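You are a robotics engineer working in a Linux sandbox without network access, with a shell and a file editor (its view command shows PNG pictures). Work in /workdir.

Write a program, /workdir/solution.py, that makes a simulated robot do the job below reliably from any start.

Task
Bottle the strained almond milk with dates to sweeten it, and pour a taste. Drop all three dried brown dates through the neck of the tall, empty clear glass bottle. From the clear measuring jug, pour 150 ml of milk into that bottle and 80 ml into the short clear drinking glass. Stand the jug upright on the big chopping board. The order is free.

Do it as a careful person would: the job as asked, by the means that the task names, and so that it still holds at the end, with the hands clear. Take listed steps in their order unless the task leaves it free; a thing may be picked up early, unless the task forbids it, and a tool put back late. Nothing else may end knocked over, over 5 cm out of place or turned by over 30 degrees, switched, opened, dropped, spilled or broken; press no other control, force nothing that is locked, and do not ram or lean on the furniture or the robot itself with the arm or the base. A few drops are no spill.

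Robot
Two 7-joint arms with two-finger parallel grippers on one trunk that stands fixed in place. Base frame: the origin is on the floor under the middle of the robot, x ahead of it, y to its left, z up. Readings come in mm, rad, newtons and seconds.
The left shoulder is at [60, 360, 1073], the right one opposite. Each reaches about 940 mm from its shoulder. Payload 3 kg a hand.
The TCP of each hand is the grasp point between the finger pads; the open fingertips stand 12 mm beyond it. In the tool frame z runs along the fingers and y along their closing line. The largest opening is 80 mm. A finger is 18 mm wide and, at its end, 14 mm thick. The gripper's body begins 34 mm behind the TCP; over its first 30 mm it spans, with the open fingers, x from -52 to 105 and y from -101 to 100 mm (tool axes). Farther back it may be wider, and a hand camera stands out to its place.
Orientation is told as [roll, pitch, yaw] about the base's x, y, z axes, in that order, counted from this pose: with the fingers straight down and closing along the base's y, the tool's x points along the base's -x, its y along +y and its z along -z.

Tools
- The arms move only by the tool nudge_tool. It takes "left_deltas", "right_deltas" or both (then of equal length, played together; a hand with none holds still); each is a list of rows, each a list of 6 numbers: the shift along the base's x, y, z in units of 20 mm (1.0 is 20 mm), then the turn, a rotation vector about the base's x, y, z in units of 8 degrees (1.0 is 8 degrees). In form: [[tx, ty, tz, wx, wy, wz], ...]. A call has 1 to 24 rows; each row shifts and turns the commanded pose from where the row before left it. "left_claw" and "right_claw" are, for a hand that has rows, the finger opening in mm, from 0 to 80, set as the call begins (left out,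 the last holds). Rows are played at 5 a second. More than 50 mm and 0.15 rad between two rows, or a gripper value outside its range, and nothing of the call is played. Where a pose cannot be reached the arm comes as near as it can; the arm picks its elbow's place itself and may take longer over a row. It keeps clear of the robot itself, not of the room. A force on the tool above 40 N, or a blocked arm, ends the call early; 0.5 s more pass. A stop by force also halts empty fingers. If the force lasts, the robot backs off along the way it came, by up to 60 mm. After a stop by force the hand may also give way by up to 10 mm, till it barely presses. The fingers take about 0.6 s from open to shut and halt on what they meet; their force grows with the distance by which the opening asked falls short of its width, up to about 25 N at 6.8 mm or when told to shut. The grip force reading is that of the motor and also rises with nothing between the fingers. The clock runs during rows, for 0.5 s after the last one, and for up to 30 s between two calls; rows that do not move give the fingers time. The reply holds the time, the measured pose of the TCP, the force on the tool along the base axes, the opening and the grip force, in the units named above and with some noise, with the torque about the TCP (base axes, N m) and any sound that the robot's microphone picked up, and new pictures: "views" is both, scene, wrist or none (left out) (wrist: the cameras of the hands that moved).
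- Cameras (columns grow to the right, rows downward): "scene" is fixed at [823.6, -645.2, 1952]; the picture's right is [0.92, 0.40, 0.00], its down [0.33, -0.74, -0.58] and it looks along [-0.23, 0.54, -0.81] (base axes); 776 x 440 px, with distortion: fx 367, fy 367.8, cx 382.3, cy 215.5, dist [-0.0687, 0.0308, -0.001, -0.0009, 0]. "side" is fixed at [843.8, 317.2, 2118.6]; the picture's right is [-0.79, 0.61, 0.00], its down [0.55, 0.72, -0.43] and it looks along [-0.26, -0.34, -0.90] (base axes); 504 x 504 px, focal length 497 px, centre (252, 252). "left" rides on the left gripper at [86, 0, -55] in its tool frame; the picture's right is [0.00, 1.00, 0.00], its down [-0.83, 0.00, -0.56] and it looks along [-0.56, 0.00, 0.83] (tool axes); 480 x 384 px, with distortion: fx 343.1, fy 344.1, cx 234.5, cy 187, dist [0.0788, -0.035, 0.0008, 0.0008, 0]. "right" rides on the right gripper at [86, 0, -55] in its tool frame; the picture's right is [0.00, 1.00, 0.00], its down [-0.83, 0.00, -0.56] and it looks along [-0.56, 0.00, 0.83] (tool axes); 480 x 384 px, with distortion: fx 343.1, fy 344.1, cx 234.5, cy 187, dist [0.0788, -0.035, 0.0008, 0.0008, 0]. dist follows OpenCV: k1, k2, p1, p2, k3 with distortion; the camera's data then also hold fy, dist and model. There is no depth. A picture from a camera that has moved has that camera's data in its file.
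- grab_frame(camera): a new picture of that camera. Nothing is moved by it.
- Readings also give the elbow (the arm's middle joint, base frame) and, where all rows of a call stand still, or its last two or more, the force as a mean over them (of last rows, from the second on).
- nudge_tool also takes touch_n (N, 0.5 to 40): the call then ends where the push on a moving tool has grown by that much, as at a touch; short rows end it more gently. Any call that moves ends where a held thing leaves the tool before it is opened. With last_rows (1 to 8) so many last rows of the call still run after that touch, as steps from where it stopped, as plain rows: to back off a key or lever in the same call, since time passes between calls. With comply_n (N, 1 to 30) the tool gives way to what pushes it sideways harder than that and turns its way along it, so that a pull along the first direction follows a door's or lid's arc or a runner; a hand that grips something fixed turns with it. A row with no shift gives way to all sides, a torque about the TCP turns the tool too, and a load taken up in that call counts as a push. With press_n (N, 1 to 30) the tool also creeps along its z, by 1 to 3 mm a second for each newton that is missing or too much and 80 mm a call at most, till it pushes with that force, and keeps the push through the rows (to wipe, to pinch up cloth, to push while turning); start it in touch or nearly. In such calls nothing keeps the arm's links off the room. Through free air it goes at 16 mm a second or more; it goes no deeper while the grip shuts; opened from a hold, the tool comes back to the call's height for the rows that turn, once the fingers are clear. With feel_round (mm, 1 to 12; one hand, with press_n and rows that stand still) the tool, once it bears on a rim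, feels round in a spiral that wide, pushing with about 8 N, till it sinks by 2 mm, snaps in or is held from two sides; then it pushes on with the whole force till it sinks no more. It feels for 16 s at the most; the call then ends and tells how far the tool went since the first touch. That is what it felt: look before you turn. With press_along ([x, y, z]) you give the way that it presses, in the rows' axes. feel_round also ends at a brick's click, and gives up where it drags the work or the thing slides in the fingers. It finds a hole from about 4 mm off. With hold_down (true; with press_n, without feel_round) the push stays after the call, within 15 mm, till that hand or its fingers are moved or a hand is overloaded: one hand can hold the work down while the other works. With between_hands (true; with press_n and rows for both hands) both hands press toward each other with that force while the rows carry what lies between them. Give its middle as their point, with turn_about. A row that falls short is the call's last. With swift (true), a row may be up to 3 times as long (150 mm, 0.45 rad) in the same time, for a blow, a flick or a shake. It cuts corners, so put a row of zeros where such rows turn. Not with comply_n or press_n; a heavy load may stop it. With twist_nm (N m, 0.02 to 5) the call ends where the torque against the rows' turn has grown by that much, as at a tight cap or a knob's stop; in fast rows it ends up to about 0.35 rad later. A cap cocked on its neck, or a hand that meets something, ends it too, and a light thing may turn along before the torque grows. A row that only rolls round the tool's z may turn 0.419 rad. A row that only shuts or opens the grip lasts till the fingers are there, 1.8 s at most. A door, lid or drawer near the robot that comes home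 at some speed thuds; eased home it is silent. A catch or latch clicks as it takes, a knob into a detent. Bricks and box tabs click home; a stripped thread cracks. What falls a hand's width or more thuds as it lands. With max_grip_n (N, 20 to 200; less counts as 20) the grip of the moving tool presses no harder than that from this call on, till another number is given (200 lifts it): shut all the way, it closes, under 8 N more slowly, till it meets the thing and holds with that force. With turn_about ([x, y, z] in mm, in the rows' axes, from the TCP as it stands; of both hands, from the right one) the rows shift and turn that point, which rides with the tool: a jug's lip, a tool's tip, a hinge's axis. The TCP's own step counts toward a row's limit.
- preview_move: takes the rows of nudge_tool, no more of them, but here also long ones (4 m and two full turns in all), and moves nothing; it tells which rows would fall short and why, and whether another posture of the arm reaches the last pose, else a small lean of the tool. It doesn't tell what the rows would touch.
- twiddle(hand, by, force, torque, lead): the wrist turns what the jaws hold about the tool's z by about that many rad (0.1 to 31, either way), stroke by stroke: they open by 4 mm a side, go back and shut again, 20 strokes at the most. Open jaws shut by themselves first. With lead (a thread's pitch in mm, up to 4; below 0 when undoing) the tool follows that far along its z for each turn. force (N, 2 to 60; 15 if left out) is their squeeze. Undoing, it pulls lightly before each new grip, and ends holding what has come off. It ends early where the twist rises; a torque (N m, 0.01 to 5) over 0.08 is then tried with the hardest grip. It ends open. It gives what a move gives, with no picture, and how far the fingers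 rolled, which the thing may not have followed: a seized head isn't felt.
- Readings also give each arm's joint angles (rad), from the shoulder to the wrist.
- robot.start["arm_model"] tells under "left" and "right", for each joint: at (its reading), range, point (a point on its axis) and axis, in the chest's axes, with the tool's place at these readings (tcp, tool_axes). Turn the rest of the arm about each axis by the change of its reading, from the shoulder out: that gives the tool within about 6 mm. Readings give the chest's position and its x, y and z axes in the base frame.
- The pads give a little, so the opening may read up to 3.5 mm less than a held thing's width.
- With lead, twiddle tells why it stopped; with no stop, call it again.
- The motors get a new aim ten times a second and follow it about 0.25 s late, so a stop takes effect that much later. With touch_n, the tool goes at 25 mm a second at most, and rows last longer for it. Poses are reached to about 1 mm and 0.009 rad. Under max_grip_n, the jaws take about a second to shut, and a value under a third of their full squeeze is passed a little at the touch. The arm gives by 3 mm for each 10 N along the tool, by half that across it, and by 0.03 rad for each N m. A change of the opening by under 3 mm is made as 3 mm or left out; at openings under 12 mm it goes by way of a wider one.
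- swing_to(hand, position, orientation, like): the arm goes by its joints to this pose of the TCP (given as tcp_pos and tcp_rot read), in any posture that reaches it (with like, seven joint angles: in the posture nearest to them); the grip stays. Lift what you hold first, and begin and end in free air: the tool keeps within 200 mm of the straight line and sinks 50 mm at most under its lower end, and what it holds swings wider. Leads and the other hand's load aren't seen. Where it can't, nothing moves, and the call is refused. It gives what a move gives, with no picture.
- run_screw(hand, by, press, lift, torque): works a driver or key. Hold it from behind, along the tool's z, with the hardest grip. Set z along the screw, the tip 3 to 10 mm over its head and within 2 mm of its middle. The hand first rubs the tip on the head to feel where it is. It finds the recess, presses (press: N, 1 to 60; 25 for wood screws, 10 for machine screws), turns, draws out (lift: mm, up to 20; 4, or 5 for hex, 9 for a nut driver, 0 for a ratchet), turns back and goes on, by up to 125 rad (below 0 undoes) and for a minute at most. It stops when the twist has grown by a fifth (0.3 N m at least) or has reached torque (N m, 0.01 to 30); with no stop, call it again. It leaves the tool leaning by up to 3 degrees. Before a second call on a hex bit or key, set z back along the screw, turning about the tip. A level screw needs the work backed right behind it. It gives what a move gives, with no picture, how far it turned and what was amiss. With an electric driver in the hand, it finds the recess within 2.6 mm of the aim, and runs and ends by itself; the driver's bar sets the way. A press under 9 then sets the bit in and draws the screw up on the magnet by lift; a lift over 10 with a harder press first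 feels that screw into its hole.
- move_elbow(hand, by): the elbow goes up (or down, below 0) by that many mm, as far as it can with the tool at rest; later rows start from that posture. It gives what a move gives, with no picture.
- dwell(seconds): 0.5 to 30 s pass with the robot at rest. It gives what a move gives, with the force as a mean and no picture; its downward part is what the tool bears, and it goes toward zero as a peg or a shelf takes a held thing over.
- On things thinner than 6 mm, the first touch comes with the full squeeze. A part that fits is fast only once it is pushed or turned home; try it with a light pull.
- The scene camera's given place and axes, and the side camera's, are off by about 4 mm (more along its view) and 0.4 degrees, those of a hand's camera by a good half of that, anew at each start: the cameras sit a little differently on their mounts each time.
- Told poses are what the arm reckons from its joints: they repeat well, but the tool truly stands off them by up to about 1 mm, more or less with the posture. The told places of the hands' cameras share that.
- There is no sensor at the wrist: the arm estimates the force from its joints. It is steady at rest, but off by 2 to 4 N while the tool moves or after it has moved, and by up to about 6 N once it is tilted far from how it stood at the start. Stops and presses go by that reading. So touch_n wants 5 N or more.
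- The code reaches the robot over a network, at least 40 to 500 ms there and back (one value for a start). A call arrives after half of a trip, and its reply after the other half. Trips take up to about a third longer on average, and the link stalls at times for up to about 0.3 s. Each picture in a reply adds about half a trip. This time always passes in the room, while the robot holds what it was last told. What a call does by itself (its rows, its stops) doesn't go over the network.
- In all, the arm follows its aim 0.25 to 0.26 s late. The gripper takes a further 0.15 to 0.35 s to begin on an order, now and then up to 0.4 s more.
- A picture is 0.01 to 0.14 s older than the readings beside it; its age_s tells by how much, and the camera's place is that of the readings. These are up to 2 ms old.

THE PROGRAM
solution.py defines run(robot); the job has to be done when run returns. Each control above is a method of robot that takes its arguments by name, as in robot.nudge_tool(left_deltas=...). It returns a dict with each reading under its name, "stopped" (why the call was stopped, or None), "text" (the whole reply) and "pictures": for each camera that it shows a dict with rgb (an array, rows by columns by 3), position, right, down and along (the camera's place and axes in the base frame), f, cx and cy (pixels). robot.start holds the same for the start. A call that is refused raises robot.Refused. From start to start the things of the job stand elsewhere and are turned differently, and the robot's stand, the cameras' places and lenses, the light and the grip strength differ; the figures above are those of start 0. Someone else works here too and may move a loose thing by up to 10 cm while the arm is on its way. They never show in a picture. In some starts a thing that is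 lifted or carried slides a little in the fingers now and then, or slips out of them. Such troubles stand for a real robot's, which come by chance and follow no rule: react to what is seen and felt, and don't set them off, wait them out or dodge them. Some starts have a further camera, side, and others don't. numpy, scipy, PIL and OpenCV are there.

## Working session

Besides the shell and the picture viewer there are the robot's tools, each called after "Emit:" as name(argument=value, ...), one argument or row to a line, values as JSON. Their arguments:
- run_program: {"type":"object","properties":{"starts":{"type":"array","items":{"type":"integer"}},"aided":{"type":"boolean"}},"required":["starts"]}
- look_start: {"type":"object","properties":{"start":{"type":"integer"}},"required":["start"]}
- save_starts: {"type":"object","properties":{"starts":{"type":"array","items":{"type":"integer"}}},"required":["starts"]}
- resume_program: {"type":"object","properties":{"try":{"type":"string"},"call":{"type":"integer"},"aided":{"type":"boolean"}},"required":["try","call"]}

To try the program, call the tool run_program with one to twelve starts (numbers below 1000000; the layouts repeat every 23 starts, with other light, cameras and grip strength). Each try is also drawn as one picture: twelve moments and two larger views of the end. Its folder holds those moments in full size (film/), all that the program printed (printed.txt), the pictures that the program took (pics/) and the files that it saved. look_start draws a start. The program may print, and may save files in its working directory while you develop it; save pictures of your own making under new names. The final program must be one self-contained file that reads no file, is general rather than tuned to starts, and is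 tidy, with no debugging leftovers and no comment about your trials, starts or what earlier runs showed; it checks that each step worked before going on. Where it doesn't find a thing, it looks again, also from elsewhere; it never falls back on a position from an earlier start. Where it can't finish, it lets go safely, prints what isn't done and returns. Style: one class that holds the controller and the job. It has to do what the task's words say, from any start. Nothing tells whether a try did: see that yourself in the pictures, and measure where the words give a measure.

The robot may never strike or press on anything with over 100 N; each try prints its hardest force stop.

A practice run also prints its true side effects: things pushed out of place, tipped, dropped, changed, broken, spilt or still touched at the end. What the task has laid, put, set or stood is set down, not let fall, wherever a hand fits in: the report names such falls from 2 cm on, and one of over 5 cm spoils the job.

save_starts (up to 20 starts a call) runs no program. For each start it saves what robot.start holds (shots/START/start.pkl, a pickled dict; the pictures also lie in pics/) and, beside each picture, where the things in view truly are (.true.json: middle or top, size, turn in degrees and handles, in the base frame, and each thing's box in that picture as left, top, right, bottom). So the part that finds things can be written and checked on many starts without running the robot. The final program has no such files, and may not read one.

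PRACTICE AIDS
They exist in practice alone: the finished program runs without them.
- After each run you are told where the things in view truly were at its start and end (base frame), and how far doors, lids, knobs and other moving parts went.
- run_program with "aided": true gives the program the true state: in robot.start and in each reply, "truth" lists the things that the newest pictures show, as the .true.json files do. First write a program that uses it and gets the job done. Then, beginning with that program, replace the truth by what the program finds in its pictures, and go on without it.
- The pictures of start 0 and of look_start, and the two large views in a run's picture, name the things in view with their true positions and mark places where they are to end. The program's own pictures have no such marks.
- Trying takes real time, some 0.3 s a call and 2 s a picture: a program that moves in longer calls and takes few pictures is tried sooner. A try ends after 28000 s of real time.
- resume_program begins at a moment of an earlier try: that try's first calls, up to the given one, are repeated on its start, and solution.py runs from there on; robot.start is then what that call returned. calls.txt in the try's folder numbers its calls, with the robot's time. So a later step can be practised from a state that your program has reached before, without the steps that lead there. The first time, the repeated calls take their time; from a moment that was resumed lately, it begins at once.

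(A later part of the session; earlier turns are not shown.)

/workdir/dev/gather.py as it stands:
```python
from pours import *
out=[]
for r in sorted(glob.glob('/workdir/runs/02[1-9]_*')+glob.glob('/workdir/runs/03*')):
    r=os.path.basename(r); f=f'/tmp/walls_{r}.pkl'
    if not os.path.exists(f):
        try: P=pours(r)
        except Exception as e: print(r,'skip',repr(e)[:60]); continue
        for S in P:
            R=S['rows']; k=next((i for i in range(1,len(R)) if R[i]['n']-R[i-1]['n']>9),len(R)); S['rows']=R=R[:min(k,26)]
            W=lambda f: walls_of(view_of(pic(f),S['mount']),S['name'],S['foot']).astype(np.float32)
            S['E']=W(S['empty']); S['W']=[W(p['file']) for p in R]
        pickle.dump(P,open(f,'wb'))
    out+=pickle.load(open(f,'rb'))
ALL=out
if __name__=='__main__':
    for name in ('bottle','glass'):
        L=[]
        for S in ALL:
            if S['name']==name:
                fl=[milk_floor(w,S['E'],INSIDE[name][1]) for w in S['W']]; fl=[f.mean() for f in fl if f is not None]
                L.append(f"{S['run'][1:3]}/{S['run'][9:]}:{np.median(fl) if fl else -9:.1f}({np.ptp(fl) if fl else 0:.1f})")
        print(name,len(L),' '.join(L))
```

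```bash
cd /workdir; cat dev/src/d_find.py; sed -n 92,155p dev/src/h_jug.py; python3 -m pyflakes solution.py 2>&1 | head; grep -n -i -E "truth|open\(|pickle|print\(|trial|earlier|debug|start [0-9]" solution.py
```

```text
# ---------------------------------------------------------------------------------- finding things

def lines_of(name, plain):
    """Points and tangents of a vessel's fixed edges; a plain jug has neither spout nor handle."""
    curves = [along(np.linspace(0, 360, count + 1), radius, z) for radius, z, count in RINGS[name]]
    if name == "jug":
        angles = np.linspace(25, 335, 41) if plain else np.r_[-180:-36:8, -36:36:4, 36:181:8]
        lip = np.exp(-(wrap(angles) / 15.5) ** 2) * (not plain)
        curves.append(along(angles, 58.7 + 11 * lip, 144 - 2 * lip))
        curves += [np.insert(between(HANDLE_LINE, 3), 1, y, 1) for y in (-10, 10) if not plain]
    middles = [(curve[1:] + curve[:-1]) / 2 for curve in curves]
    tangents = np.vstack([np.diff(curve, axis=0) for curve in curves])
    for ring, (_, _, count) in zip(middles, RINGS[name]):
        ring[:, :2] /= np.cos(np.pi / count)
    return np.vstack(middles), tangents / np.linalg.norm(tangents, axis=1, keepdims=True)


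def outline(name, frames, eye, plain=False):
    """The edges that a vessel shows to an eye, for each of its poses: points, and tangents."""
    radius, z = between(np.array(WALLS[name], float), 16 // (len(WALLS[name]) - 1)).T
    slope = np.tile(np.gradient(radius, z), 2)
    radius, z, side = np.tile(radius, 2), np.tile(z, 2), np.repeat([1, -1], len(z))
    local = ((eye - frames[:, None, :3, 3]) @ frames[:, :3, :3])[:, 0]
    cosine = (radius + slope * (local[:, 2:] - z)) / np.linalg.norm(local[:, :2], axis=1, keepdims=True)
    angle = bearing(local)[:, None] + side * np.degrees(np.arccos(np.clip(cosine, -1, 1)))
    flanks = along(angle, radius, z), along(angle, slope, 1) * (np.abs(cosine) < 1)[..., None]
    points, tangents = (np.concatenate([np.broadcast_to(fixed, (len(frames),) + fixed.shape), flank], 1)
                        for fixed, flank in zip(lines_of(name, plain), flanks))
    return place(frames, points), tangents @ np.swapaxes(frames[:, :3, :3], 1, 2)


def likeness(view, name, frames, blur=0, plain=False):
    """How well a picture shows the vessel at each of the poses."""
    return np.concatenate([edge_match(view, *outline(name, part, view.eye, plain), blur).mean(1)
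                           for part in np.array_split(frames, len(frames) // 1500 + 1)])


def shows(view, points, margin=0):
    """Which of the points lie inside the picture."""
    (column, row), (height, width) = project(view, points), view.image.shape[:2]
    return np.maximum(np.abs(column / width - 0.5), np.abs(row / height - 0.5)) < 0.5 - margin


def peaks(values, places, apart, count):
    """The indices of the highest values whose places lie apart from each other."""
    values, chosen = values.astype(float), []
    while len(chosen) < count and np.isfinite(values).any():
        chosen.append(values.argmax())
        values[np.linalg.norm(places - places[chosen[-1]], axis=1) < apart] = -np.inf
    return chosen


def find_vessel(views, name, spots, heading=None):
    """The best fit of an upright vessel near any of the spots: its foot, its heading and its likeness in each view."""
    def total(frames, blur, plain):
        return sum(np.maximum(likeness(view, name, frames, blur, plain), 0) ** 2 for view in views)

    def settle(spot):
        xy, score = climb(lambda rows: total(pose(at_height(rows, spot[2])), 0, True), spot[:2], (2.5, 2.5), 4)
        return np.r_[xy, spot[2]], score

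    foot, _ = max(map(settle, spots[peaks(total(pose(spots), 2, True), spots, 14, 6)]), key=lambda fit: fit[1])
    if name == "jug":
        headings = np.arange(-180, 180, 3.0)
        values = total(pose(foot, headings), 1, False)
        if heading is not None:
            values *= 1 + 0.06 * (np.abs(wrap(headings - heading)) < 20)
        best, _ = climb(lambda rows: total(pose(at_height(rows, foot[2]), rows[:, 2]), 0, False),
                        np.r_[foot[:2], headings[values.argmax()]], (1, 1, 2), 4)
        foot[:2], heading = best[:2], best[2]
    return foot, heading, [likeness(view, name, pose(foot, heading or 0)[None])[0] for view in views]


def map_points(height):
    """The cells of the worktop's map, at a height."""
    x, y = (origin + MAP_STEP * np.arange(count) for origin, count in zip(MAP_ORIGIN, MAP_SHAPE))
    return np.dstack(np.broadcast_arrays(x[:, None], y, height))


def wooden(view, tint=0.45):
    """For each cell of the map: 1 where the picture shows light wood at least this orange, -1 where it doesn't."""
    cells = map_points(BOARD)
    red, green, blue = np.moveaxis(cv2.GaussianBlur(sample(view, cells), (0, 0), 1) + 4, -1, 0)
    orange = (red > (1 + tint) * blue) & ((red > (1 + tint / 3) * green) | (red > 250)) & (red < 1.9 * green)
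    light = red > 0.42 * np.percentile(view.image[..., 0], 97)
    return np.where(orange & light, 1.0, -1.0) * shows(view, cells, 0.01)


def find_board(views):
    """The pose of the board's top, and the share of it that looks like its wood."""
    votes = np.clip(sum(np.maximum(wooden(view), -0.5) for view in views), -1, 1).astype(np.float32)
    x, y = grid(*[np.linspace(-0.5, 0.5, 9)] * 2)
    border = np.maximum(np.abs(x), np.abs(y)) == 0.5

    def score(rows, margin):
        inner, outer = (at_height(np.c_[x, y] * (BOARD_SIZE + extra), 0) for extra in (-2 * margin, 2 * margin))
        points = place(pose(at_height(rows, BOARD), rows[:, 2]), np.vstack([inner, outer[border]]))
        cells = ((points[..., :2] - MAP_ORIGIN) / MAP_STEP)[..., ::-1].astype(np.float32)
        values = cv2.remap(cv2.GaussianBlur(votes, (0, 0), margin / 3), cells, None, cv2.INTER_LINEAR)
        return values[:, :len(x)].mean(1) - 0.4 * values[:, len(x):].mean(1)

    trials = np.transpose(grid(np.arange(450, 950, 25), np.arange(-400, 400, 25), np.arange(0, 180, 6)))
    rough, _ = climb(lambda rows: score(rows, 20), trials[score(trials, 25).argmax()], (12, 12, 3), 2)
    (bx, by, yaw), quality = climb(lambda rows: score(rows, 7), rough, (6, 6, 1.5), 3)
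    return pose((bx, by, BOARD), yaw), quality


def find_funnel(views):
    """The foot of the blue funnel, or None."""
    spots = map_points(TABLE)[::3, ::3].reshape(-1, 3)
    body = np.vstack([along(np.arange(0, 360, 45), radius, z) for radius, z in ((56, 6), (36, 35), (12, 65))])
    votes = 0
    for view in views:
        red, green, blue = np.moveaxis(view.image + 6, -1, 0)
        mask = ((blue > 1.35 * red) & (blue > 1.15 * green) & (blue > 40)).astype(np.float32)
        votes = votes + sample(view, spots[:, None] + body, mask).mean(1) ** 2
    return spots[votes > 0.95 * votes.max()].mean(0) if votes.max() > 0.6 else None


def date_like(colour, step):
    """For each cell of a level picture, how much darker and redder than its ground it is; shadows are olive."""
    red, green, blue = np.moveaxis(np.log(colour + 8), -1, 0)
    size = int(34 / step) | 1
    ground = cv2.morphologyEx(cv2.blur(red, (size // 6,) * 2), cv2.MORPH_CLOSE, np.ones((size, size), np.uint8))
    olive = cv2.GaussianBlur(2 * green - red - blue, (0, 0), 0.7 / step)
    weight = np.exp(8 * np.minimum(red - ground, 0))
    usual = cv2.blur(olive * weight, (2 * size,) * 2) / cv2.blur(weight, (2 * size,) * 2)
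    return np.clip((ground - red - 0.2) / 0.3, 0, 1) * np.clip((usual - olive + 0.04) / 0.2, 0, 1)


def find_dates(view, middle, reach, step):
    """Dates that lie level with a point and within reach of it, as rows of x, y, z, heading and misfit."""
    offsets = np.arange(-reach, reach, step)
    cells = middle + np.dstack(np.broadcast_arrays(offsets[:, None], offsets, 0.0))
    inside = shows(view, cells, 0.01)
    evidence = date_like(cv2.GaussianBlur(sample(view, cells), (0, 0), 0.7 / step), step)
    found = []
    for least in (0.3, 0.5, 0.7):
        mask = cv2.morphologyEx((evidence > least).astype(np.uint8), cv2.MORPH_OPEN, np.ones((3, 3), np.uint8))
        for contour in cv2.findContours(mask, cv2.RETR_EXTERNAL, cv2.CHAIN_APPROX_NONE)[0]:
            hull = cv2.convexHull(contour)
            moments = cv2.moments(hull)
            if not 330 < moments["m00"] * step ** 2 < 1150 or not inside[contour[:, 0, 1], contour[:, 0, 0]].all():
                continue
            centre = middle + np.array([moments["m01"], moments["m10"], 0]) / moments["m00"] * step - (reach, reach, 0)
            spread = np.array([[moments["mu02"], moments["mu11"]], [moments["mu11"], moments["mu20"]]]) / moments["m00"]
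            slant = (centre - view.eye)[:2] / (view.eye[2] - centre[2]) * DATE_MIDDLE
            values, vectors = np.linalg.eigh(4 * spread * step ** 2 - np.outer(slant, slant))
            width, length = 2 * np.sqrt(np.maximum(values, 1)) + step
            blob = cv2.fillConvexPoly(np.zeros(mask.shape, np.uint8), hull, 1)
            near, far = (cv2.dilate(blob, np.ones((int(gap / step) | 1,) * 2, np.uint8)) for gap in (7, 20))
            misfit = (((length - 39) / 5) ** 2 + ((width - 19) / 3.5) ** 2 + ((1 - mask[blob > 0].mean()) / 0.2) ** 2
                      + (evidence[far > near].mean() / 0.1) ** 2)
            found.append(np.r_[centre, bearing(vectors[:, 1]), misfit])
    found = np.reshape(found, (-1, 5))
    found = found[found[:, 4] < 7]
    return found[peaks(-found[:, 4], found[:, :2], 14, 9)]


def slid(rows):
    """The jug's pose in its former frame after it has slid forward and upward and turned in the fingers."""
    return pose(HANDLE + np.insert(rows[:, :2], 1, 0, 1), pitch=rows[:, 2]) @ pose(-HANDLE)


def find_held_jug(views, jug):
    """The change of pose (see slid) that fits the pictures of the held jug best, and its likeness."""
    def score(rows, blur=0):
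        return (sum(likeness(view, "jug", jug @ slid(rows), blur) for view in views)
                - 0.0012 * (rows[:, :2] ** 2).sum(1) - 0.0002 * rows[:, 2] ** 2)

    trials = np.transpose(grid([0, -3, 3], [0, -3, 3], np.arange(-22, 22.1, 1.0)))
    return climb(score, trials[score(trials, 1).argmax()], (1, 1, 0.5), 3)


# ---------------------------------------------------------------------------------- measuring milk

HEIGHTS = np.arange(-6, 75, 0.25)


def walls_of(view, name, foot):
    """The log colours of a vessel's near and far wall, by HEIGHTS and in 15 upright strips."""
    angles = bearing(view.eye - foot) + np.linspace(-55, 55, 75)
    walls = [sample(view, foot + along(angles + turn, INSIDE[name][0], HEIGHTS[:, None])) for turn in (0, 180)]
    return np.log(np.reshape(walls, (2, len(HEIGHTS), 15, 5, 3)) + 8).mean(3)


def trace(gain, stiffness):
    """The smooth line through the strips (columns) that gathers the most gain, as a row for each strip."""
    rows = np.arange(len(gain))
    bend = stiffness * np.abs(np.subtract.outer(rows, rows) / 4) ** 1.3
    totals = [gain[:, 0]]
    for strip in gain.T[1:]:
        totals.append(strip + (totals[-1] - bend).max(1))
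    line = [totals[-1].argmax()]
    for total in totals[-2::-1]:
        line.append((total - bend[line[-1]]).argmax())
    return np.array(line[::-1])


def milk_floor(walls, empty, expected):
    """For each strip, the height at which milk rests on its dark shadow; None where no such edge has appeared."""
    light, light_empty = (ndimage.gaussian_filter(w[0].mean(2), (2, 0.7)) for w in (walls, empty))
    step, step_empty = (np.roll(ndimage.minimum_filter1d(w, 13, axis=0), -10, 0) - np.roll(w, 4, 0)
                        for w in (light, light_empty))
    # The bottle's foot ring is light as well, but it has the dark line above it.
    line_above = np.roll(ndimage.maximum_filter1d(ndimage.grey_closing(light, (25, 1)) - light, 25, axis=0), -28, 0)
    gain = np.where(np.abs(HEIGHTS[:, None] - expected) < 8, step - np.maximum(step_empty, 0) - 1.5 * line_above, -1)
    line = trace(gain, 0.1)
    if np.median(gain[line, np.arange(len(line))]) < 0.15:
        return None
    offset = np.abs(HEIGHTS[:, None] - HEIGHTS[line])
    rise = ndimage.gaussian_filter1d(light, 2.2, axis=0, order=1) * (offset < 2.2)
    weights = np.maximum(rise - 0.6 * rise.max(0), 0) + 1e-9 * (offset == 0)
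    return HEIGHTS @ weights / weights.sum(0)


def level_edges(walls):
    """How plainly the colour changes with the height, from 0 to 1."""
    change = 4 * ndimage.gaussian_filter(walls, (0, 4, 0.9, 0), order=(0, 1, 0, 0))
    grey = change.mean(3, keepdims=True)
    strength = np.sqrt(grey[..., 0] ** 2 + 8 * ((change - grey) ** 2).mean(3))
    return strength / (strength + 0.015)


def milk_depth(walls, empty, floor, most):
    """From the milk's floor to the first edge above it, which may be wavy; None where that edge isn't plain and new."""
    depths = np.arange(2, most, 0.25)
    near, far, new = (np.transpose([np.interp(low + depths, HEIGHTS, strip) for low, strip in zip(floor, wall.T)])
                      for wall in (*level_edges(walls), level_edges(walls - empty)[0]))
    near *= np.maximum.accumulate(np.diff(near, axis=0, prepend=1) > 0)
    below = np.maximum.accumulate(np.vstack([np.zeros((16, len(floor))), near]))[:len(near)]
    line = trace(near - 0.6 * below + 0.5 * ndimage.maximum_filter1d(np.median(far, 1), 17)[:, None], 0.05)
    return depths[line].mean() if np.median(np.minimum(near, new)[line, np.arange(len(line))]) > 0.45 else None


def risen(before, after, foot, volume):
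    """How far the milk in the bottle has risen between two pictures from one place."""
    first, second = (level_edges(walls_of(view, "bottle", foot)) ** 3 for view in (before, after))
    _, floor, per_mm = INSIDE["bottle"]
    near = np.abs(HEIGHTS - floor - volume / per_mm) < 10
    shifts = np.arange(-12, 13)
    return shifts[np.argmax([(first * np.roll(second, -shift, 1))[:, near].sum() for shift in shifts])] / 4


def capacity(tilt):
    """How much the jug can hold at a tilt."""
    return np.interp(tilt, *CAPACITY)


def tilt_for(volume):
    """The tilt at which the jug can just hold a volume."""
    return np.interp(volume, CAPACITY[1, ::-1], CAPACITY[0, ::-1])


def guesses_of(likely, poured):
    """Guesses of how much the jug has left, each with how much it has poured and how badly it fits the pictures."""
    left = np.arange(likely + 120, 0, -1)
    return SimpleNamespace(left=left, poured=np.full(len(left), poured), misfit=1e-4 * np.abs(left - likely))


def drain(guesses, tilt, seconds):
    """For each guess, lets the milk that stands above the spout's lip run for a time."""
    above = np.maximum(guesses.left - capacity(tilt), 0)
    flow = above * (1 - (1 + 0.1 * seconds * above ** (1 / 3)) ** -3)
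    guesses.left, guesses.poured = guesses.left - flow, guesses.poured + flow


def weigh(guesses, depth, per_mm, weight):
    """Charges each guess with how far it is off a depth that was seen; a thin layer looks thicker, or not at all."""
    expected = guesses.poured / per_mm
    if depth:
        error = np.abs(np.maximum(expected, 5.5) - depth) + 2 * (guesses.poured < 1)
    else:
        error = np.maximum(expected - 2, 0)
    guesses.misfit = 0.65 * guesses.misfit + weight * np.minimum(error, 5)
        grips = (pose(yaw=draw.choice([-1, 1], count) * draw.uniform(30, 140, count))
                 @ tool(PINCH, 90 * side, draw.uniform(58, 122, count), WALL_SLOPE * side))
        shift = along(inward + draw.uniform(-40, 40, count), draw.choice([0, 0, 40, 80], count), 0)
        turn = wrap(inward + 180 + draw.uniform(-100, 100, count) - self.jug_heading)
        share = np.linspace(0, 1, 7)
        moves = pose(jug + (0, 0, 6) + share[:, None] * shift[:, None], self.jug_heading + share * turn[:, None])
        wrist = (moves[:, -1] @ tool(HANDLE, 0, 75) @ pose((0, 0, -210)))[:, :3, 3]
        costs = (np.maximum(np.linalg.norm(wrist - shoulder, axis=1) - 715, 0) / 12 + np.abs(turn) / 150
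                 + np.linalg.norm(shift, axis=1) / 50 + 6 * (1 + grips[:, 2, 2]))
        skin = place(moves, JUG_SKIN)
        for name, thing in self.things.items():
            if name != "jug":
                gap = np.linalg.norm(skin[..., :2] - thing[:2], axis=-1).min(2) - HULL[name][0][0]
                costs += 100 * (gap[:, 1:].min(1) < np.minimum(gap[:, 0], 15))
        paths = np.concatenate([self.approach(hand, self.standing_jug() @ grips), moves @ grips[:, None]], 1)
        self.retire(OTHER[hand])
        ranking = self.plan(hand, paths, costs, tries=2, floor=LOW, ignore=["jug"])
        index = self.enter(hand, paths, [entry for entry in ranking if entry[0] < 100])
        if index is None or not self.grasp_jug(hand, grips[index], 36, (0.5, 12)):
            return
        way = self.standing_jug() @ np.linalg.inv(pose(jug, bearing(moves[index, 0, :3, 0]))) @ moves[index] @ self.grip
        if self.follow(hand, way, speed=40, spin=20):
            self.follow(hand, shifted(way[-1], (0, 0, -6)), touch_n=10)
        self.release_jug(36)

    # ------------------------------------------------------------------------------ carrying it

    def jug_key(self):
        """The held jug as: its spout's x, y and z, its heading and its tilt."""
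        jug = self.aim[self.holder] @ np.linalg.inv(self.grip)
        tilt = np.degrees(np.arctan2(-jug[2, 0], jug[2, 2]))
        return np.r_[place(jug, SPOUT[None])[0], bearing(jug[:3, 1]) - 90, tilt]

    def plan_carry(self, ends, costs, floor=LOW):
        """Ranks ways of the held jug to the first of each row of keys and on through the others.

        Returns (cost, keys from here on, joints along them), the best first.
        """
        here, shoulder = self.jug_key(), self.arms[self.holder].shoulder
        index, winding, side, lean = grid(range(len(ends)), [-360, 0, 360], [0, -140, 140], [0.5, 1.2])
        index = index.astype(int)
        turn = wrap(ends[index, 0, 3] - here[3]) + winding
        index, turn, side, lean = (values[np.abs(turn) < 290] for values in (index, turn, side, lean))
        ends = ends[index]
        ends[..., 3] = (here[3] + turn)[:, None]
        up = here.copy()
        if here[4] < 20:
            inward = shoulder - here[:3]
            up[:3] += along(bearing(inward), 20 * (np.linalg.norm(inward) > 600), max(CARRY - here[2], 0))
        via = (up + ends[:, 0]) / 2
        via[:, :3] += along(bearing(ends[:, 0] - up) + 90, side)
        via[:, 2], via[:, 4] = np.maximum(via[:, 2], CARRY), np.minimum(via[:, 4] * lean, FIRST_TILT)
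        keys = np.concatenate([np.stack(np.broadcast_arrays(here, up, via), 1), ends], 1)
        steps = np.concatenate([keys[:, 1:2], between(keys[:, 1:4], 7)[:, 1:], between(keys[:, 3:], 2)[:, 1:]], 1)
        ranking = self.plan(self.holder, jug_poses(steps) @ self.grip, costs[index] + np.abs(side) / 300,
                            floor=floor, other=False)
        return [(cost, keys[i], joints) for cost, i, joints in ranking]

    def reachable(self, keys):
        """Asks the robot whether it can lead the held jug through the keys."""
        poses = jug_poses(between(keys, 24 // (len(keys) - 1))) @ self.grip
        shift, turn = difference(poses[:-1], poses[1:])
        rows = np.c_[shift / 20, np.degrees(turn) / 8].tolist()
        return "fall short" not in self.robot.preview_move(**{self.holder + "_deltas": rows})["text"]
python3.13: No module named pyflakes
268:        trials = best + offsets * steps
269:        scores = score(trials)
270:        best, steps = trials[scores.argmax()], steps / 2
288:    trials = np.transpose(grid(*[np.arange(-7, 7.1, 1.0)] * 2, np.arange(-10, 10.1, 2.0)))
289:    return climb(lambda mounts: contrast(mounts, 0.35), trials[contrast(trials, 0.9).argmax()], (0.5, 0.5, 1))
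393:    trials = np.transpose(grid(np.arange(450, 950, 25), np.arange(-400, 400, 25), np.arange(0, 180, 6)))
394:    rough, _ = climb(lambda rows: score(rows, 20), trials[score(trials, 25).argmax()], (12, 12, 3), 2)
462:    trials = np.transpose(grid([0, -3, 3], [0, -3, 3], np.arange(-22, 22.1, 1.0)))
463:    return climb(score, trials[score(trials, 1).argmax()], (1, 1, 0.5), 3)
1492:                print("Trouble:", trouble)
1501:            print("Not done:", "; ".join(missing))
1503:            print("Done: the dates and about {bottle:.0f} ml are in the bottle, about {glass:.0f} ml in the glass,"
```

Emit:
run_program(
  starts=[23008,48562,122393,207034,283948,391016,483179,598318,715573,839521,948404,17876],
)

```text
start 23008: the program ran to its end; ended at 258 s after 156 calls; force stops 0; side effects: none; picture: runs/035_start23008/film.png
truly, at the start (base frame, mm): dried date middle [647.0, -264.0, 928.0], turned 93.0 degrees; glass bottle middle [525.0, -43.0, 1038.0], turned 93.0 degrees; dried date middle [738.0, -259.0, 927.0], turned 94.0 degrees; dried date middle [700.0, -134.0, 928.0], turned 93.0 degrees; measuring jug middle [840.0, 189.0, 972.0], turned -158.0 degrees; drinking glass middle [510.0, 159.0, 955.0], turned 176.0 degrees; big chopping board middle [651.0, -182.0, 910.0], turned 93.0 degrees
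truly, at the end (base frame, mm): dried date middle [539.0, -25.0, 938.0], turned -84.0 degrees; glass bottle middle [525.0, -43.0, 1038.0], turned 93.0 degrees; dried date middle [525.0, -73.0, 938.0], turned -175.0 degrees; dried date middle [508.0, -27.0, 938.0], turned -89.0 degrees; measuring jug middle [473.0, -161.0, 992.0], turned 160.0 degrees; drinking glass middle [510.0, 159.0, 955.0], turned 175.0 degrees; big chopping board middle [651.0, -182.0, 910.0], turned 93.0 degrees; almond jar lid middle [480.0, 640.0, 1034.0], turned 90.0 degrees; funnel middle [505.0, 368.0, 962.0], turned 90.0 degrees
truly, parts that move: hanging ring turns from -80 (shut) to 80 (open) degrees: -0 at the start, -0 to -0 on the way, -0 at the end; third peninsula chest drawer slides from 0 (shut) to 475 (open) mm: 0 at the start, 0 to 0 on the way, 0 at the end
Done: the dates and about 146 ml are in the bottle, about 79 ml in the glass, and the jug stands on the board.

start 48562: the program ran to its end; ended at 229 s after 164 calls; force stops 0; side effects: none; picture: runs/035_start48562/film.png
truly, at the start (base frame, mm): dried date middle [700.0, -149.0, 928.0], turned 90.0 degrees; glass bottle middle [589.0, 78.0, 1038.0], turned 90.0 degrees; dried date middle [792.0, -148.0, 927.0], turned 91.0 degrees; dried date middle [759.0, -21.0, 928.0], turned 90.0 degrees; measuring jug middle [860.0, 249.0, 972.0], turned 176.0 degrees; drinking glass middle [543.0, 274.0, 955.0], turned -148.0 degrees; big chopping board middle [708.0, -67.0, 910.0], turned 90.0 degrees
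truly, at the end (base frame, mm): dried date middle [579.0, 78.0, 938.0], turned -6.0 degrees; glass bottle middle [589.0, 78.0, 1038.0], turned 90.0 degrees; dried date middle [610.0, 81.0, 938.0], turned 127.0 degrees; dried date middle [568.0, 99.0, 938.0], turned -132.0 degrees; measuring jug middle [520.0, -50.0, 992.0], turned -169.0 degrees; drinking glass middle [543.0, 274.0, 955.0], turned -148.0 degrees; big chopping board middle [708.0, -67.0, 910.0], turned 90.0 degrees; funnel middle [555.0, 418.0, 962.0], turned 90.0 degrees; almond jar lid middle [530.0, 690.0, 1034.0], turned 90.0 degrees
truly, parts that move: hanging ring turns from -80 (shut) to 80 (open) degrees: -0 at the start, -0 to -0 on the way, -0 at the end
Done: the dates and about 147 ml are in the bottle, about 81 ml in the glass, and the jug stands on the board.

start 122393: the program ran to its end; ended at 216 s after 159 calls; force stops 0; side effects: none; picture: runs/035_start122393/film.png
truly, at the start (base frame, mm): dried date middle [663.0, -240.0, 928.0], turned 97.0 degrees; glass bottle middle [526.0, -28.0, 1038.0], turned 97.0 degrees; dried date middle [754.0, -229.0, 927.0], turned 98.0 degrees; dried date middle [706.0, -107.0, 928.0], turned 97.0 degrees; measuring jug middle [744.0, 213.0, 972.0], turned 154.0 degrees; drinking glass middle [473.0, 155.0, 955.0], turned -179.0 degrees; big chopping board middle [661.0, -158.0, 910.0], turned 97.0 degrees
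truly, at the end (base frame, mm): dried date middle [549.0, -37.0, 935.0], turned -97.0 degrees; glass bottle middle [526.0, -28.0, 1038.0], turned 97.0 degrees; dried date middle [539.0, -12.0, 939.0], turned 56.0 degrees; dried date middle [524.0, 1.0, 938.0], turned 17.0 degrees; measuring jug middle [486.0, -149.0, 992.0], turned -179.0 degrees; drinking glass middle [473.0, 155.0, 955.0], turned -179.0 degrees; big chopping board middle [661.0, -158.0, 910.0], turned 97.0 degrees; almond jar lid middle [480.0, 640.0, 1034.0], turned 90.0 degrees; funnel middle [505.0, 368.0, 962.0], turned 90.0 degrees
truly, parts that move: hanging ring turns from -80 (shut) to 80 (open) degrees: -0 at the start, -0 to -0 on the way, -0 at the end
Done: the dates and about 147 ml are in the bottle, about 83 ml in the glass, and the jug stands on the board.

start 207034: the program ran to its end; ended at 248 s after 158 calls; force stops 0; side effects: none; picture: runs/035_start207034/film.png
truly, at the start (base frame, mm): dried date middle [700.0, -199.0, 928.0], turned 90.0 degrees; glass bottle middle [589.0, 28.0, 1038.0], turned 90.0 degrees; dried date middle [792.0, -198.0, 927.0], turned 91.0 degrees; dried date middle [759.0, -71.0, 928.0], turned 90.0 degrees; measuring jug middle [770.0, 216.0, 972.0], turned 149.0 degrees; drinking glass middle [525.0, 223.0, 955.0], turned 100.0 degrees; big chopping board middle [708.0, -117.0, 910.0], turned 90.0 degrees
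truly, at the end (base frame, mm): dried date middle [602.0, 53.0, 938.0], turned 157.0 degrees; glass bottle middle [589.0, 28.0, 1038.0], turned 90.0 degrees; dried date middle [607.0, 14.0, 937.0], turned -99.0 degrees; dried date middle [585.0, 22.0, 939.0], turned -133.0 degrees; measuring jug middle [523.0, -97.0, 992.0], turned -168.0 degrees; drinking glass middle [525.0, 223.0, 955.0], turned 100.0 degrees; big chopping board middle [708.0, -117.0, 910.0], turned 90.0 degrees; almond jar lid middle [530.0, 640.0, 1034.0], turned 90.0 degrees; funnel middle [555.0, 368.0, 962.0], turned 90.0 degrees
truly, parts that move: hanging ring turns from -80 (shut) to 80 (open) degrees: -0 at the start, -0 to -0 on the way, -0 at the end
Done: the dates and about 151 ml are in the bottle, about 77 ml in the glass, and the jug stands on the board.

start 283948: the program ran to its end; ended at 250 s after 172 calls; force stops 0; side effects: none; picture: runs/035_start283948/film.png
truly, at the start (base frame, mm): dried date middle [650.0, -249.0, 928.0], turned 90.0 degrees; glass bottle middle [539.0, -22.0, 1038.0], turned 90.0 degrees; dried date middle [742.0, -248.0, 927.0], turned 91.0 degrees; dried date middle [709.0, -121.0, 928.0], turned 90.0 degrees; measuring jug middle [739.0, 173.0, 972.0], turned -177.0 degrees; drinking glass middle [464.0, 139.0, 955.0], turned 32.0 degrees; big chopping board middle [658.0, -167.0, 910.0], turned 90.0 degrees
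truly, at the end (base frame, mm): dried date middle [560.0, -25.0, 935.0], turned -124.0 degrees; glass bottle middle [539.0, -22.0, 1038.0], turned 90.0 degrees; dried date middle [529.0, -37.0, 937.0], turned 104.0 degrees; dried date middle [547.0, -10.0, 940.0], turned 2.0 degrees; measuring jug middle [483.0, -128.0, 992.0], turned 159.0 degrees; drinking glass middle [464.0, 139.0, 955.0], turned 32.0 degrees; big chopping board middle [658.0, -167.0, 910.0], turned 90.0 degrees; almond jar lid middle [480.0, 590.0, 1034.0], turned 90.0 degrees; funnel middle [505.0, 318.0, 962.0], turned 90.0 degrees; almond jar middle [480.0, 590.0, 969.0], turned 90.0 degrees
truly, parts that move: hanging ring turns from -80 (shut) to 80 (open) degrees: -0 at the start, -5.1 to -0 on the way, -4.8 at the end; third peninsula chest drawer slides from 0 (shut) to 475 (open) mm: 0 at the start, 0 to 0 on the way, 0 at the end
Done: the dates and about 152 ml are in the bottle, about 77 ml in the glass, and the jug stands on the board.

start 391016: the program ran to its end; ended at 243 s after 162 calls; force stops 0; side effects: none; picture: runs/035_start391016/film.png
truly, at the start (base frame, mm): dried date middle [700.0, -199.0, 928.0], turned 90.0 degrees; glass bottle middle [589.0, 28.0, 1038.0], turned 90.0 degrees; dried date middle [792.0, -198.0, 927.0], turned 91.0 degrees; dried date middle [759.0, -71.0, 928.0], turned 90.0 degrees; measuring jug middle [877.0, 224.0, 972.0], turned -158.0 degrees; drinking glass middle [483.0, 182.0, 955.0], turned 135.0 degrees; big chopping board middle [708.0, -117.0, 910.0], turned 90.0 degrees
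truly, at the end (base frame, mm): dried date middle [605.0, 48.0, 937.0], turned 135.0 degrees; glass bottle middle [589.0, 28.0, 1038.0], turned 90.0 degrees; dried date middle [577.0, 50.0, 938.0], turned 46.0 degrees; dried date middle [601.0, 3.0, 938.0], turned -149.0 degrees; measuring jug middle [523.0, -97.0, 992.0], turned 163.0 degrees; drinking glass middle [483.0, 182.0, 955.0], turned 135.0 degrees; big chopping board middle [708.0, -117.0, 910.0], turned 90.0 degrees; almond jar lid middle [530.0, 640.0, 1034.0], turned 90.0 degrees; funnel middle [555.0, 368.0, 962.0], turned 90.0 degrees
truly, parts that move: hanging ring turns from -80 (shut) to 80 (open) degrees: -0 at the start, -0 to -0 on the way, -0 at the end; second peninsula chest drawer slides from 0 (shut) to 475 (open) mm: 0 at the start, 0 to 0 on the way, 0 at the end
Done: the dates and about 151 ml are in the bottle, about 83 ml in the glass, and the jug stands on the board.

start 483179: the program ran to its end; ended at 244 s after 157 calls; force stops 0; side effects: none; picture: runs/035_start483179/film.png
truly, at the start (base frame, mm): dried date middle [673.0, -254.0, 928.0], turned 85.0 degrees; glass bottle middle [583.0, -18.0, 1038.0], turned 85.0 degrees; dried date middle [764.0, -262.0, 927.0], turned 85.0 degrees; dried date middle [743.0, -132.0, 928.0], turned 85.0 degrees; measuring jug middle [778.0, 243.0, 972.0], turned 178.0 degrees; drinking glass middle [590.0, 174.0, 955.0], turned 49.0 degrees; big chopping board middle [688.0, -173.0, 910.0], turned 85.0 degrees
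truly, at the end (base frame, mm): dried date middle [567.0, -4.0, 937.0], turned 40.0 degrees; glass bottle middle [583.0, -18.0, 1038.0], turned 85.0 degrees; dried date middle [580.0, -30.0, 937.0], turned -137.0 degrees; dried date middle [607.0, -14.0, 938.0], turned -94.0 degrees; measuring jug middle [507.0, -120.0, 992.0], turned 146.0 degrees; drinking glass middle [590.0, 174.0, 955.0], turned 49.0 degrees; big chopping board middle [688.0, -173.0, 910.0], turned 85.0 degrees; funnel middle [555.0, 368.0, 962.0], turned 90.0 degrees
truly, parts that move: hanging ring turns from -80 (shut) to 80 (open) degrees: -0 at the start, -0 to -0 on the way, -0 at the end
Done: the dates and about 156 ml are in the bottle, about 80 ml in the glass, and the jug stands on the board.

start 598318: the program ran to its end; ended at 235 s after 167 calls; force stops 0; side effects: none; picture: runs/035_start598318/film.png
truly, at the start (base frame, mm): dried date middle [639.0, -250.0, 928.0], turned 94.0 degrees; glass bottle middle [510.0, -32.0, 1038.0], turned 94.0 degrees; dried date middle [730.0, -243.0, 927.0], turned 95.0 degrees; dried date middle [687.0, -118.0, 928.0], turned 95.0 degrees; measuring jug middle [671.0, 190.0, 972.0], turned 90.0 degrees; drinking glass middle [525.0, 153.0, 955.0], turned -47.0 degrees; big chopping board middle [640.0, -168.0, 910.0], turned 95.0 degrees
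truly, at the end (base frame, mm): dried date middle [506.0, -4.0, 938.0], turned -176.0 degrees; glass bottle middle [510.0, -32.0, 1038.0], turned 94.0 degrees; dried date middle [531.0, -36.0, 937.0], turned -110.0 degrees; dried date middle [493.0, -31.0, 938.0], turned -138.0 degrees; measuring jug middle [458.0, -146.0, 992.0], turned 177.0 degrees; drinking glass middle [525.0, 153.0, 955.0], turned -47.0 degrees; big chopping board middle [640.0, -168.0, 910.0], turned 95.0 degrees; almond jar lid middle [480.0, 590.0, 1034.0], turned 90.0 degrees; funnel middle [505.0, 318.0, 962.0], turned 90.0 degrees; almond jar middle [480.0, 590.0, 969.0], turned 90.0 degrees
truly, parts that move: hanging ring turns from -80 (shut) to 80 (open) degrees: -0 at the start, -0 to -0 on the way, -0 at the end; kitchen scale tare button slides from 0 (shut) to 2 (open) mm: -0 at the start, -0 to -0 on the way, -0 at the end; second peninsula chest drawer slides from 0 (shut) to 475 (open) mm: 0 at the start, 0 to 0 on the way, 0 at the end
Done: the dates and about 150 ml are in the bottle, about 80 ml in the glass, and the jug stands on the board.

start 715573: the program ran to its end; ended at 289 s after 183 calls; force stops 0; side effects: none; picture: runs/035_start715573/film.png
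truly, at the start (base frame, mm): dried date middle [750.0, -149.0, 928.0], turned 90.0 degrees; glass bottle middle [639.0, 78.0, 1038.0], turned 90.0 degrees; dried date middle [842.0, -148.0, 927.0], turned 91.0 degrees; dried date middle [809.0, -21.0, 928.0], turned 90.0 degrees; measuring jug middle [771.0, 290.0, 972.0], turned 90.0 degrees; drinking glass middle [626.0, 260.0, 955.0], turned -42.0 degrees; big chopping board middle [758.0, -67.0, 910.0], turned 90.0 degrees
truly, at the end (base frame, mm): dried date middle [645.0, 103.0, 940.0], turned -174.0 degrees; glass bottle middle [639.0, 78.0, 1038.0], turned 90.0 degrees; dried date middle [638.0, 76.0, 938.0], turned -116.0 degrees; dried date middle [703.0, 298.0, 908.0], turned -75.0 degrees; measuring jug middle [572.0, -38.0, 992.0], turned 167.0 degrees; drinking glass middle [626.0, 260.0, 955.0], turned -42.0 degrees; big chopping board middle [758.0, -67.0, 910.0], turned 90.0 degrees; funnel middle [605.0, 418.0, 962.0], turned 90.0 degrees
truly, parts that move: hanging ring turns from -80 (shut) to 80 (open) degrees: -0 at the start, -0 to -0 on the way, -0 at the end; kitchen scale tare button slides from 0 (shut) to 2 (open) mm: -0 at the start, -0 to -0 on the way, -0 at the end; second peninsula chest drawer slides from 0 (shut) to 475 (open) mm: 0 at the start, 0 to 0 on the way, 0 at the end; third peninsula chest drawer slides from 0 (shut) to 475 (open) mm: 0 at the start, 0 to 0 on the way, 0 at the end
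Not done: 1 of the dates not seen to arrive in the bottle

start 839521: the program ran to its end; ended at 224 s after 160 calls; force stops 0; side effects: none; picture: runs/035_start839521/film.png
truly, at the start (base frame, mm): dried date middle [700.0, -199.0, 928.0], turned 90.0 degrees; glass bottle middle [589.0, 28.0, 1038.0], turned 90.0 degrees; dried date middle [792.0, -198.0, 927.0], turned 91.0 degrees; dried date middle [759.0, -71.0, 928.0], turned 90.0 degrees; measuring jug middle [747.0, 218.0, 972.0], turned -175.0 degrees; drinking glass middle [509.0, 162.0, 955.0], turned 2.0 degrees; big chopping board middle [708.0, -117.0, 910.0], turned 90.0 degrees
truly, at the end (base frame, mm): dried date middle [597.0, 44.0, 935.0], turned 161.0 degrees; glass bottle middle [589.0, 28.0, 1038.0], turned 90.0 degrees; dried date middle [605.0, 11.0, 937.0], turned 29.0 degrees; dried date middle [572.0, 26.0, 938.0], turned -155.0 degrees; measuring jug middle [529.0, -92.0, 992.0], turned 155.0 degrees; drinking glass middle [509.0, 162.0, 955.0], turned 2.0 degrees; big chopping board middle [708.0, -117.0, 910.0], turned 90.0 degrees; almond jar lid middle [530.0, 640.0, 1034.0], turned 90.0 degrees; funnel middle [555.0, 368.0, 962.0], turned 90.0 degrees
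truly, parts that move: hanging ring turns from -80 (shut) to 80 (open) degrees: -0 at the start, -0 to -0 on the way, -0 at the end; second peninsula chest drawer slides from 0 (shut) to 475 (open) mm: 0 at the start, 0 to 0 on the way, 0 at the end; third peninsula chest drawer slides from 0 (shut) to 475 (open) mm: 0 at the start, 0 to 0 on the way, 0 at the end
Done: the dates and about 148 ml are in the bottle, about 84 ml in the glass, and the jug stands on the board.

start 948404: the program ran to its end; ended at 266 s after 174 calls; force stops 0; side effects: none; picture: runs/035_start948404/film.png
truly, at the start (base frame, mm): dried date middle [701.0, -198.0, 928.0], turned 90.0 degrees; glass bottle middle [589.0, 28.0, 1038.0], turned 90.0 degrees; dried date middle [792.0, -198.0, 927.0], turned 91.0 degrees; dried date middle [759.0, -71.0, 928.0], turned 90.0 degrees; measuring jug middle [939.0, 235.0, 972.0], turned -96.0 degrees; drinking glass middle [610.0, 230.0, 955.0], turned -38.0 degrees; big chopping board middle [708.0, -117.0, 910.0], turned 90.0 degrees
truly, at the end (base frame, mm): dried date middle [577.0, 26.0, 937.0], turned -41.0 degrees; glass bottle middle [589.0, 28.0, 1038.0], turned 90.0 degrees; dried date middle [604.0, 41.0, 937.0], turned 65.0 degrees; dried date middle [574.0, 53.0, 938.0], turned -146.0 degrees; measuring jug middle [535.0, -110.0, 992.0], turned -126.0 degrees; drinking glass middle [610.0, 230.0, 955.0], turned -38.0 degrees; big chopping board middle [708.0, -117.0, 910.0], turned 90.0 degrees; almond jar lid middle [530.0, 640.0, 1034.0], turned 90.0 degrees; funnel middle [555.0, 368.0, 962.0], turned 90.0 degrees
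truly, parts that move: hanging ring turns from -80 (shut) to 80 (open) degrees: -0 at the start, -0.6 to 0.5 on the way, 0.5 at the end; kitchen scale tare button slides from 0 (shut) to 2 (open) mm: -0 at the start, -0 to -0 on the way, -0 at the end
Done: the dates and about 145 ml are in the bottle, about 78 ml in the glass, and the jug stands on the board.

start 17876: the program ran to its end; ended at 348 s after 188 calls; force stops 0; side effects: none; picture: runs/035_start17876/film.png
truly, at the start (base frame, mm): dried date middle [552.0, -21.0, 928.0], turned -86.0 degrees; glass bottle middle [679.0, -239.0, 1038.0], turned -86.0 degrees; dried date middle [461.0, -28.0, 927.0], turned -85.0 degrees; dried date middle [502.0, -152.0, 928.0], turned -85.0 degrees; measuring jug middle [701.0, 254.0, 972.0], turned -21.0 degrees; drinking glass middle [382.0, 275.0, 955.0], turned -114.0 degrees; big chopping board middle [550.0, -103.0, 910.0], turned -85.0 degrees
truly, at the end (base frame, mm): dried date middle [700.0, -242.0, 938.0], turned 69.0 degrees; glass bottle middle [679.0, -239.0, 1038.0], turned -86.0 degrees; dried date middle [659.0, -221.0, 938.0], turned 22.0 degrees; dried date middle [659.0, -244.0, 938.0], turned 157.0 degrees; measuring jug middle [741.0, -103.0, 992.0], turned 161.0 degrees; drinking glass middle [382.0, 275.0, 955.0], turned -115.0 degrees; big chopping board middle [550.0, -103.0, 910.0], turned -85.0 degrees; funnel middle [405.0, 418.0, 962.0], turned 90.0 degrees; almond jar lid middle [380.0, 690.0, 1034.0], turned 90.0 degrees; blender cup middle [631.0, -466.0, 984.0], turned 90.0 degrees; cream bowl middle [580.0, 455.0, 932.0], turned 90.0 degrees
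truly, parts that move: hanging ring turns from -80 (shut) to 80 (open) degrees: -0 at the start, -0 to -0 on the way, -0 at the end
Done: the dates and about 148 ml are in the bottle, about 83 ml in the glass, and the jug stands on the board.
```

```bash
cd /workdir; sed -n 105,190p runs/035_start715573/calls.txt | tr '\n' ';'; echo; ls runs/035_start715573/pics | grep png | tail -32 | tr '\n' ' '; cat dev/view.py
```

```text
105 162.1 s nudge_tool;106 165.6 s nudge_tool;107 168.3 s swing_to;108 168.6 s grab_frame;109 174.4 s swing_to;110 176.9 s swing_to;111 179.6 s nudge_tool;112 179.9 s grab_frame;113 182.4 s nudge_tool;114 183.6 s nudge_tool;115 183.9 s grab_frame;116 187.5 s swing_to;117 187.8 s grab_frame;118 190.2 s nudge_tool;119 190.6 s grab_frame;120 193.6 s nudge_tool;121 196.2 s nudge_tool;122 199.7 s nudge_tool;123 200.8 s swing_to;124 201.2 s grab_frame;125 204.0 s swing_to;126 206.5 s swing_to;127 209.3 s swing_to;128 211.2 s swing_to;129 213.8 s swing_to;130 214.1 s grab_frame;131 216.3 s nudge_tool;132 216.7 s grab_frame;133 219.7 s nudge_tool;134 222.5 s nudge_tool;135 226.7 s nudge_tool;136 227.8 s swing_to;137 228.1 s grab_frame;138 231.6 s swing_to;139 232.0 s grab_frame;140 236.9 s swing_to;141 240.2 s swing_to;142 242.8 s nudge_tool;143 243.2 s grab_frame;144 245.8 s nudge_tool;145 247.1 s nudge_tool;146 247.4 s grab_frame;147 250.0 s swing_to;148 252.3 s swing_to;149 255.3 s nudge_tool;150 255.6 s grab_frame;151 257.6 s swing_to;152 258.0 s grab_frame;153 260.6 s swing_to;154 261.0 s grab_frame;155 263.8 s swing_to;156 264.1 s grab_frame;157 266.2 s swing_to;158 266.6 s grab_frame;159 268.8 s swing_to;160 269.1 s grab_frame;161 272.1 s swing_to;162 272.4 s grab_frame;163 274.4 s swing_to;164 274.7 s grab_frame;165 277.8 s swing_to;166 278.1 s grab_frame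;167 280.6 s swing_to;168 282.9 s swing_to;169 283.2 s grab_frame;170 286.5 s swing_to;171 288.9 s swing_to;
093_right.png 095_right.png 097_right.png 100_right.png 102_right.png 104_right.png 109_right.png 121_left.png 123_right.png 126_right.png 132_left.png 138_left.png 141_left.png 144_right.png 146_right.png 152_left.png 159_right.png 161_right.png 167_left.png 175_left.png 185_left.png 188_left.png 193_right.png 195_right.png 197_left.png 200_left.png 202_right.png 204_right.png 206_left.png 208_left.png 211_right.png 214_right.png import sys,glob,cv2,numpy as np
# view.py out cols scale files...
out,cols,sc=sys.argv[1],int(sys.argv[2]),float(sys.argv[3]); fs=sys.argv[4:]
ims=[]
for f in fs:
    im=cv2.imread(f); im=cv2.resize(im,None,fx=sc,fy=sc,interpolation=cv2.INTER_CUBIC if sc>1 else cv2.INTER_AREA)
    cv2.putText(im,'/'.join(f.split('/')[-3:]).replace('/pics','').replace('.png',''),(4,14),0,0.45,(0,255,0),1); ims.append(im)
h=max(i.shape[0] for i in ims); w=max(i.shape[1] for i in ims)
ims=[cv2.copyMakeBorder(i,0,h-i.shape[0],0,w-i.shape[1],0) for i in ims]
while len(ims)%cols: ims.append(np.zeros_like(ims[0]))
cv2.imwrite(out,np.vstack([np.hstack(ims[i:i+cols]) for i in range(0,len(ims),cols)]))
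```

View /workdir/runs/035_start715573/film.png

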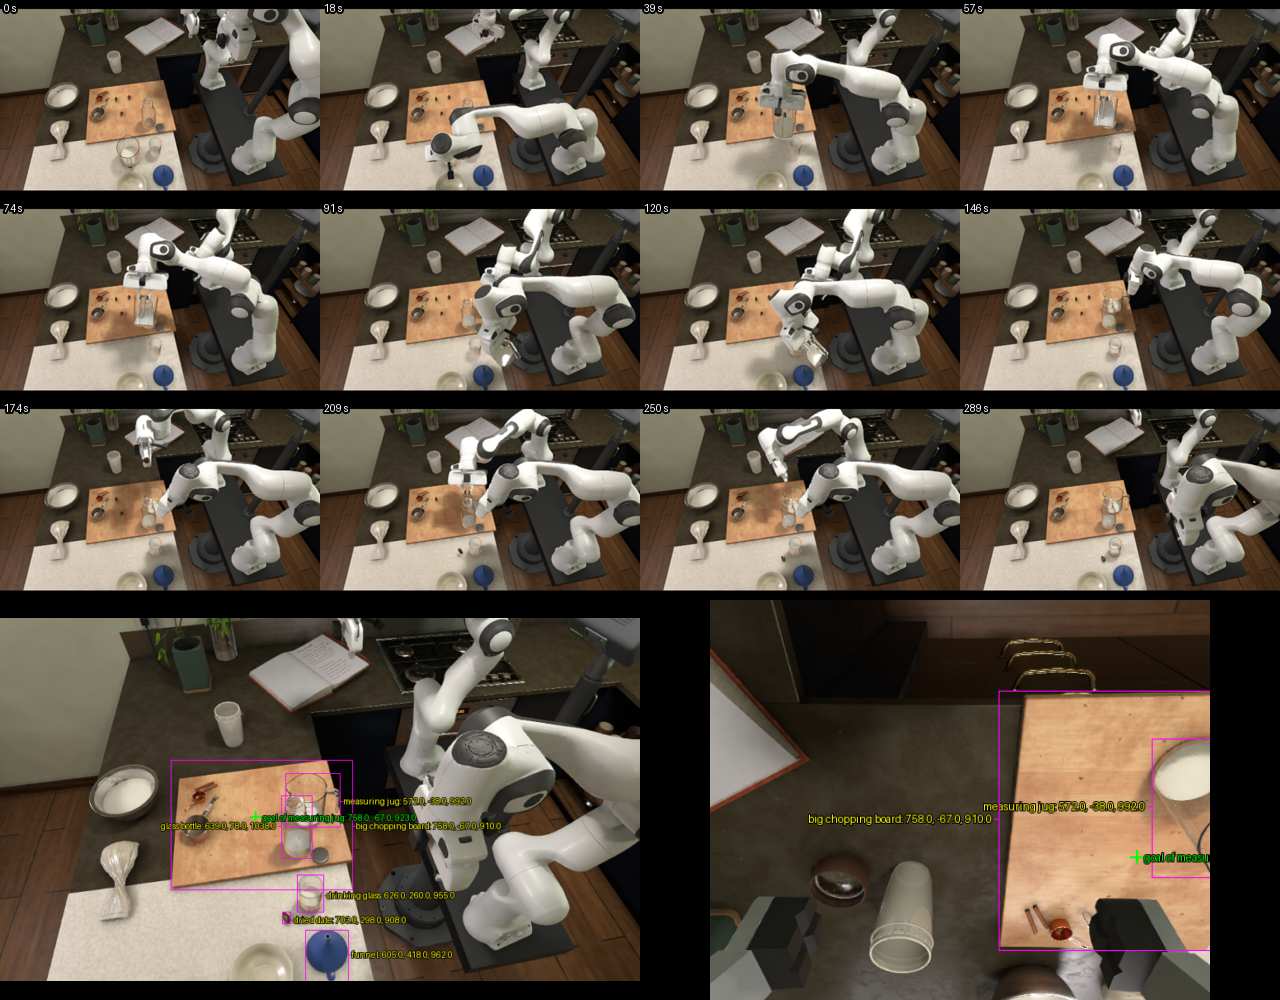

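```bash
cd /workdir/runs/035_start715573/pics; python3 /workdir/dev/view.py /tmp/a.png 4 0.66 144_right.png 146_right.png 152_left.png 159_right.png 185_left.png 188_left.png 193_right.png 195_right.png 197_left.png 200_left.png 202_right.png 204_right.png 206_left.png 208_left.png 211_right.png 214_right.png; cat ../printed.txt; grep -n "def \|^class " /workdir/dev/gather.py | head
```

```text
Not done: 1 of the dates not seen to arrive in the bottle
```

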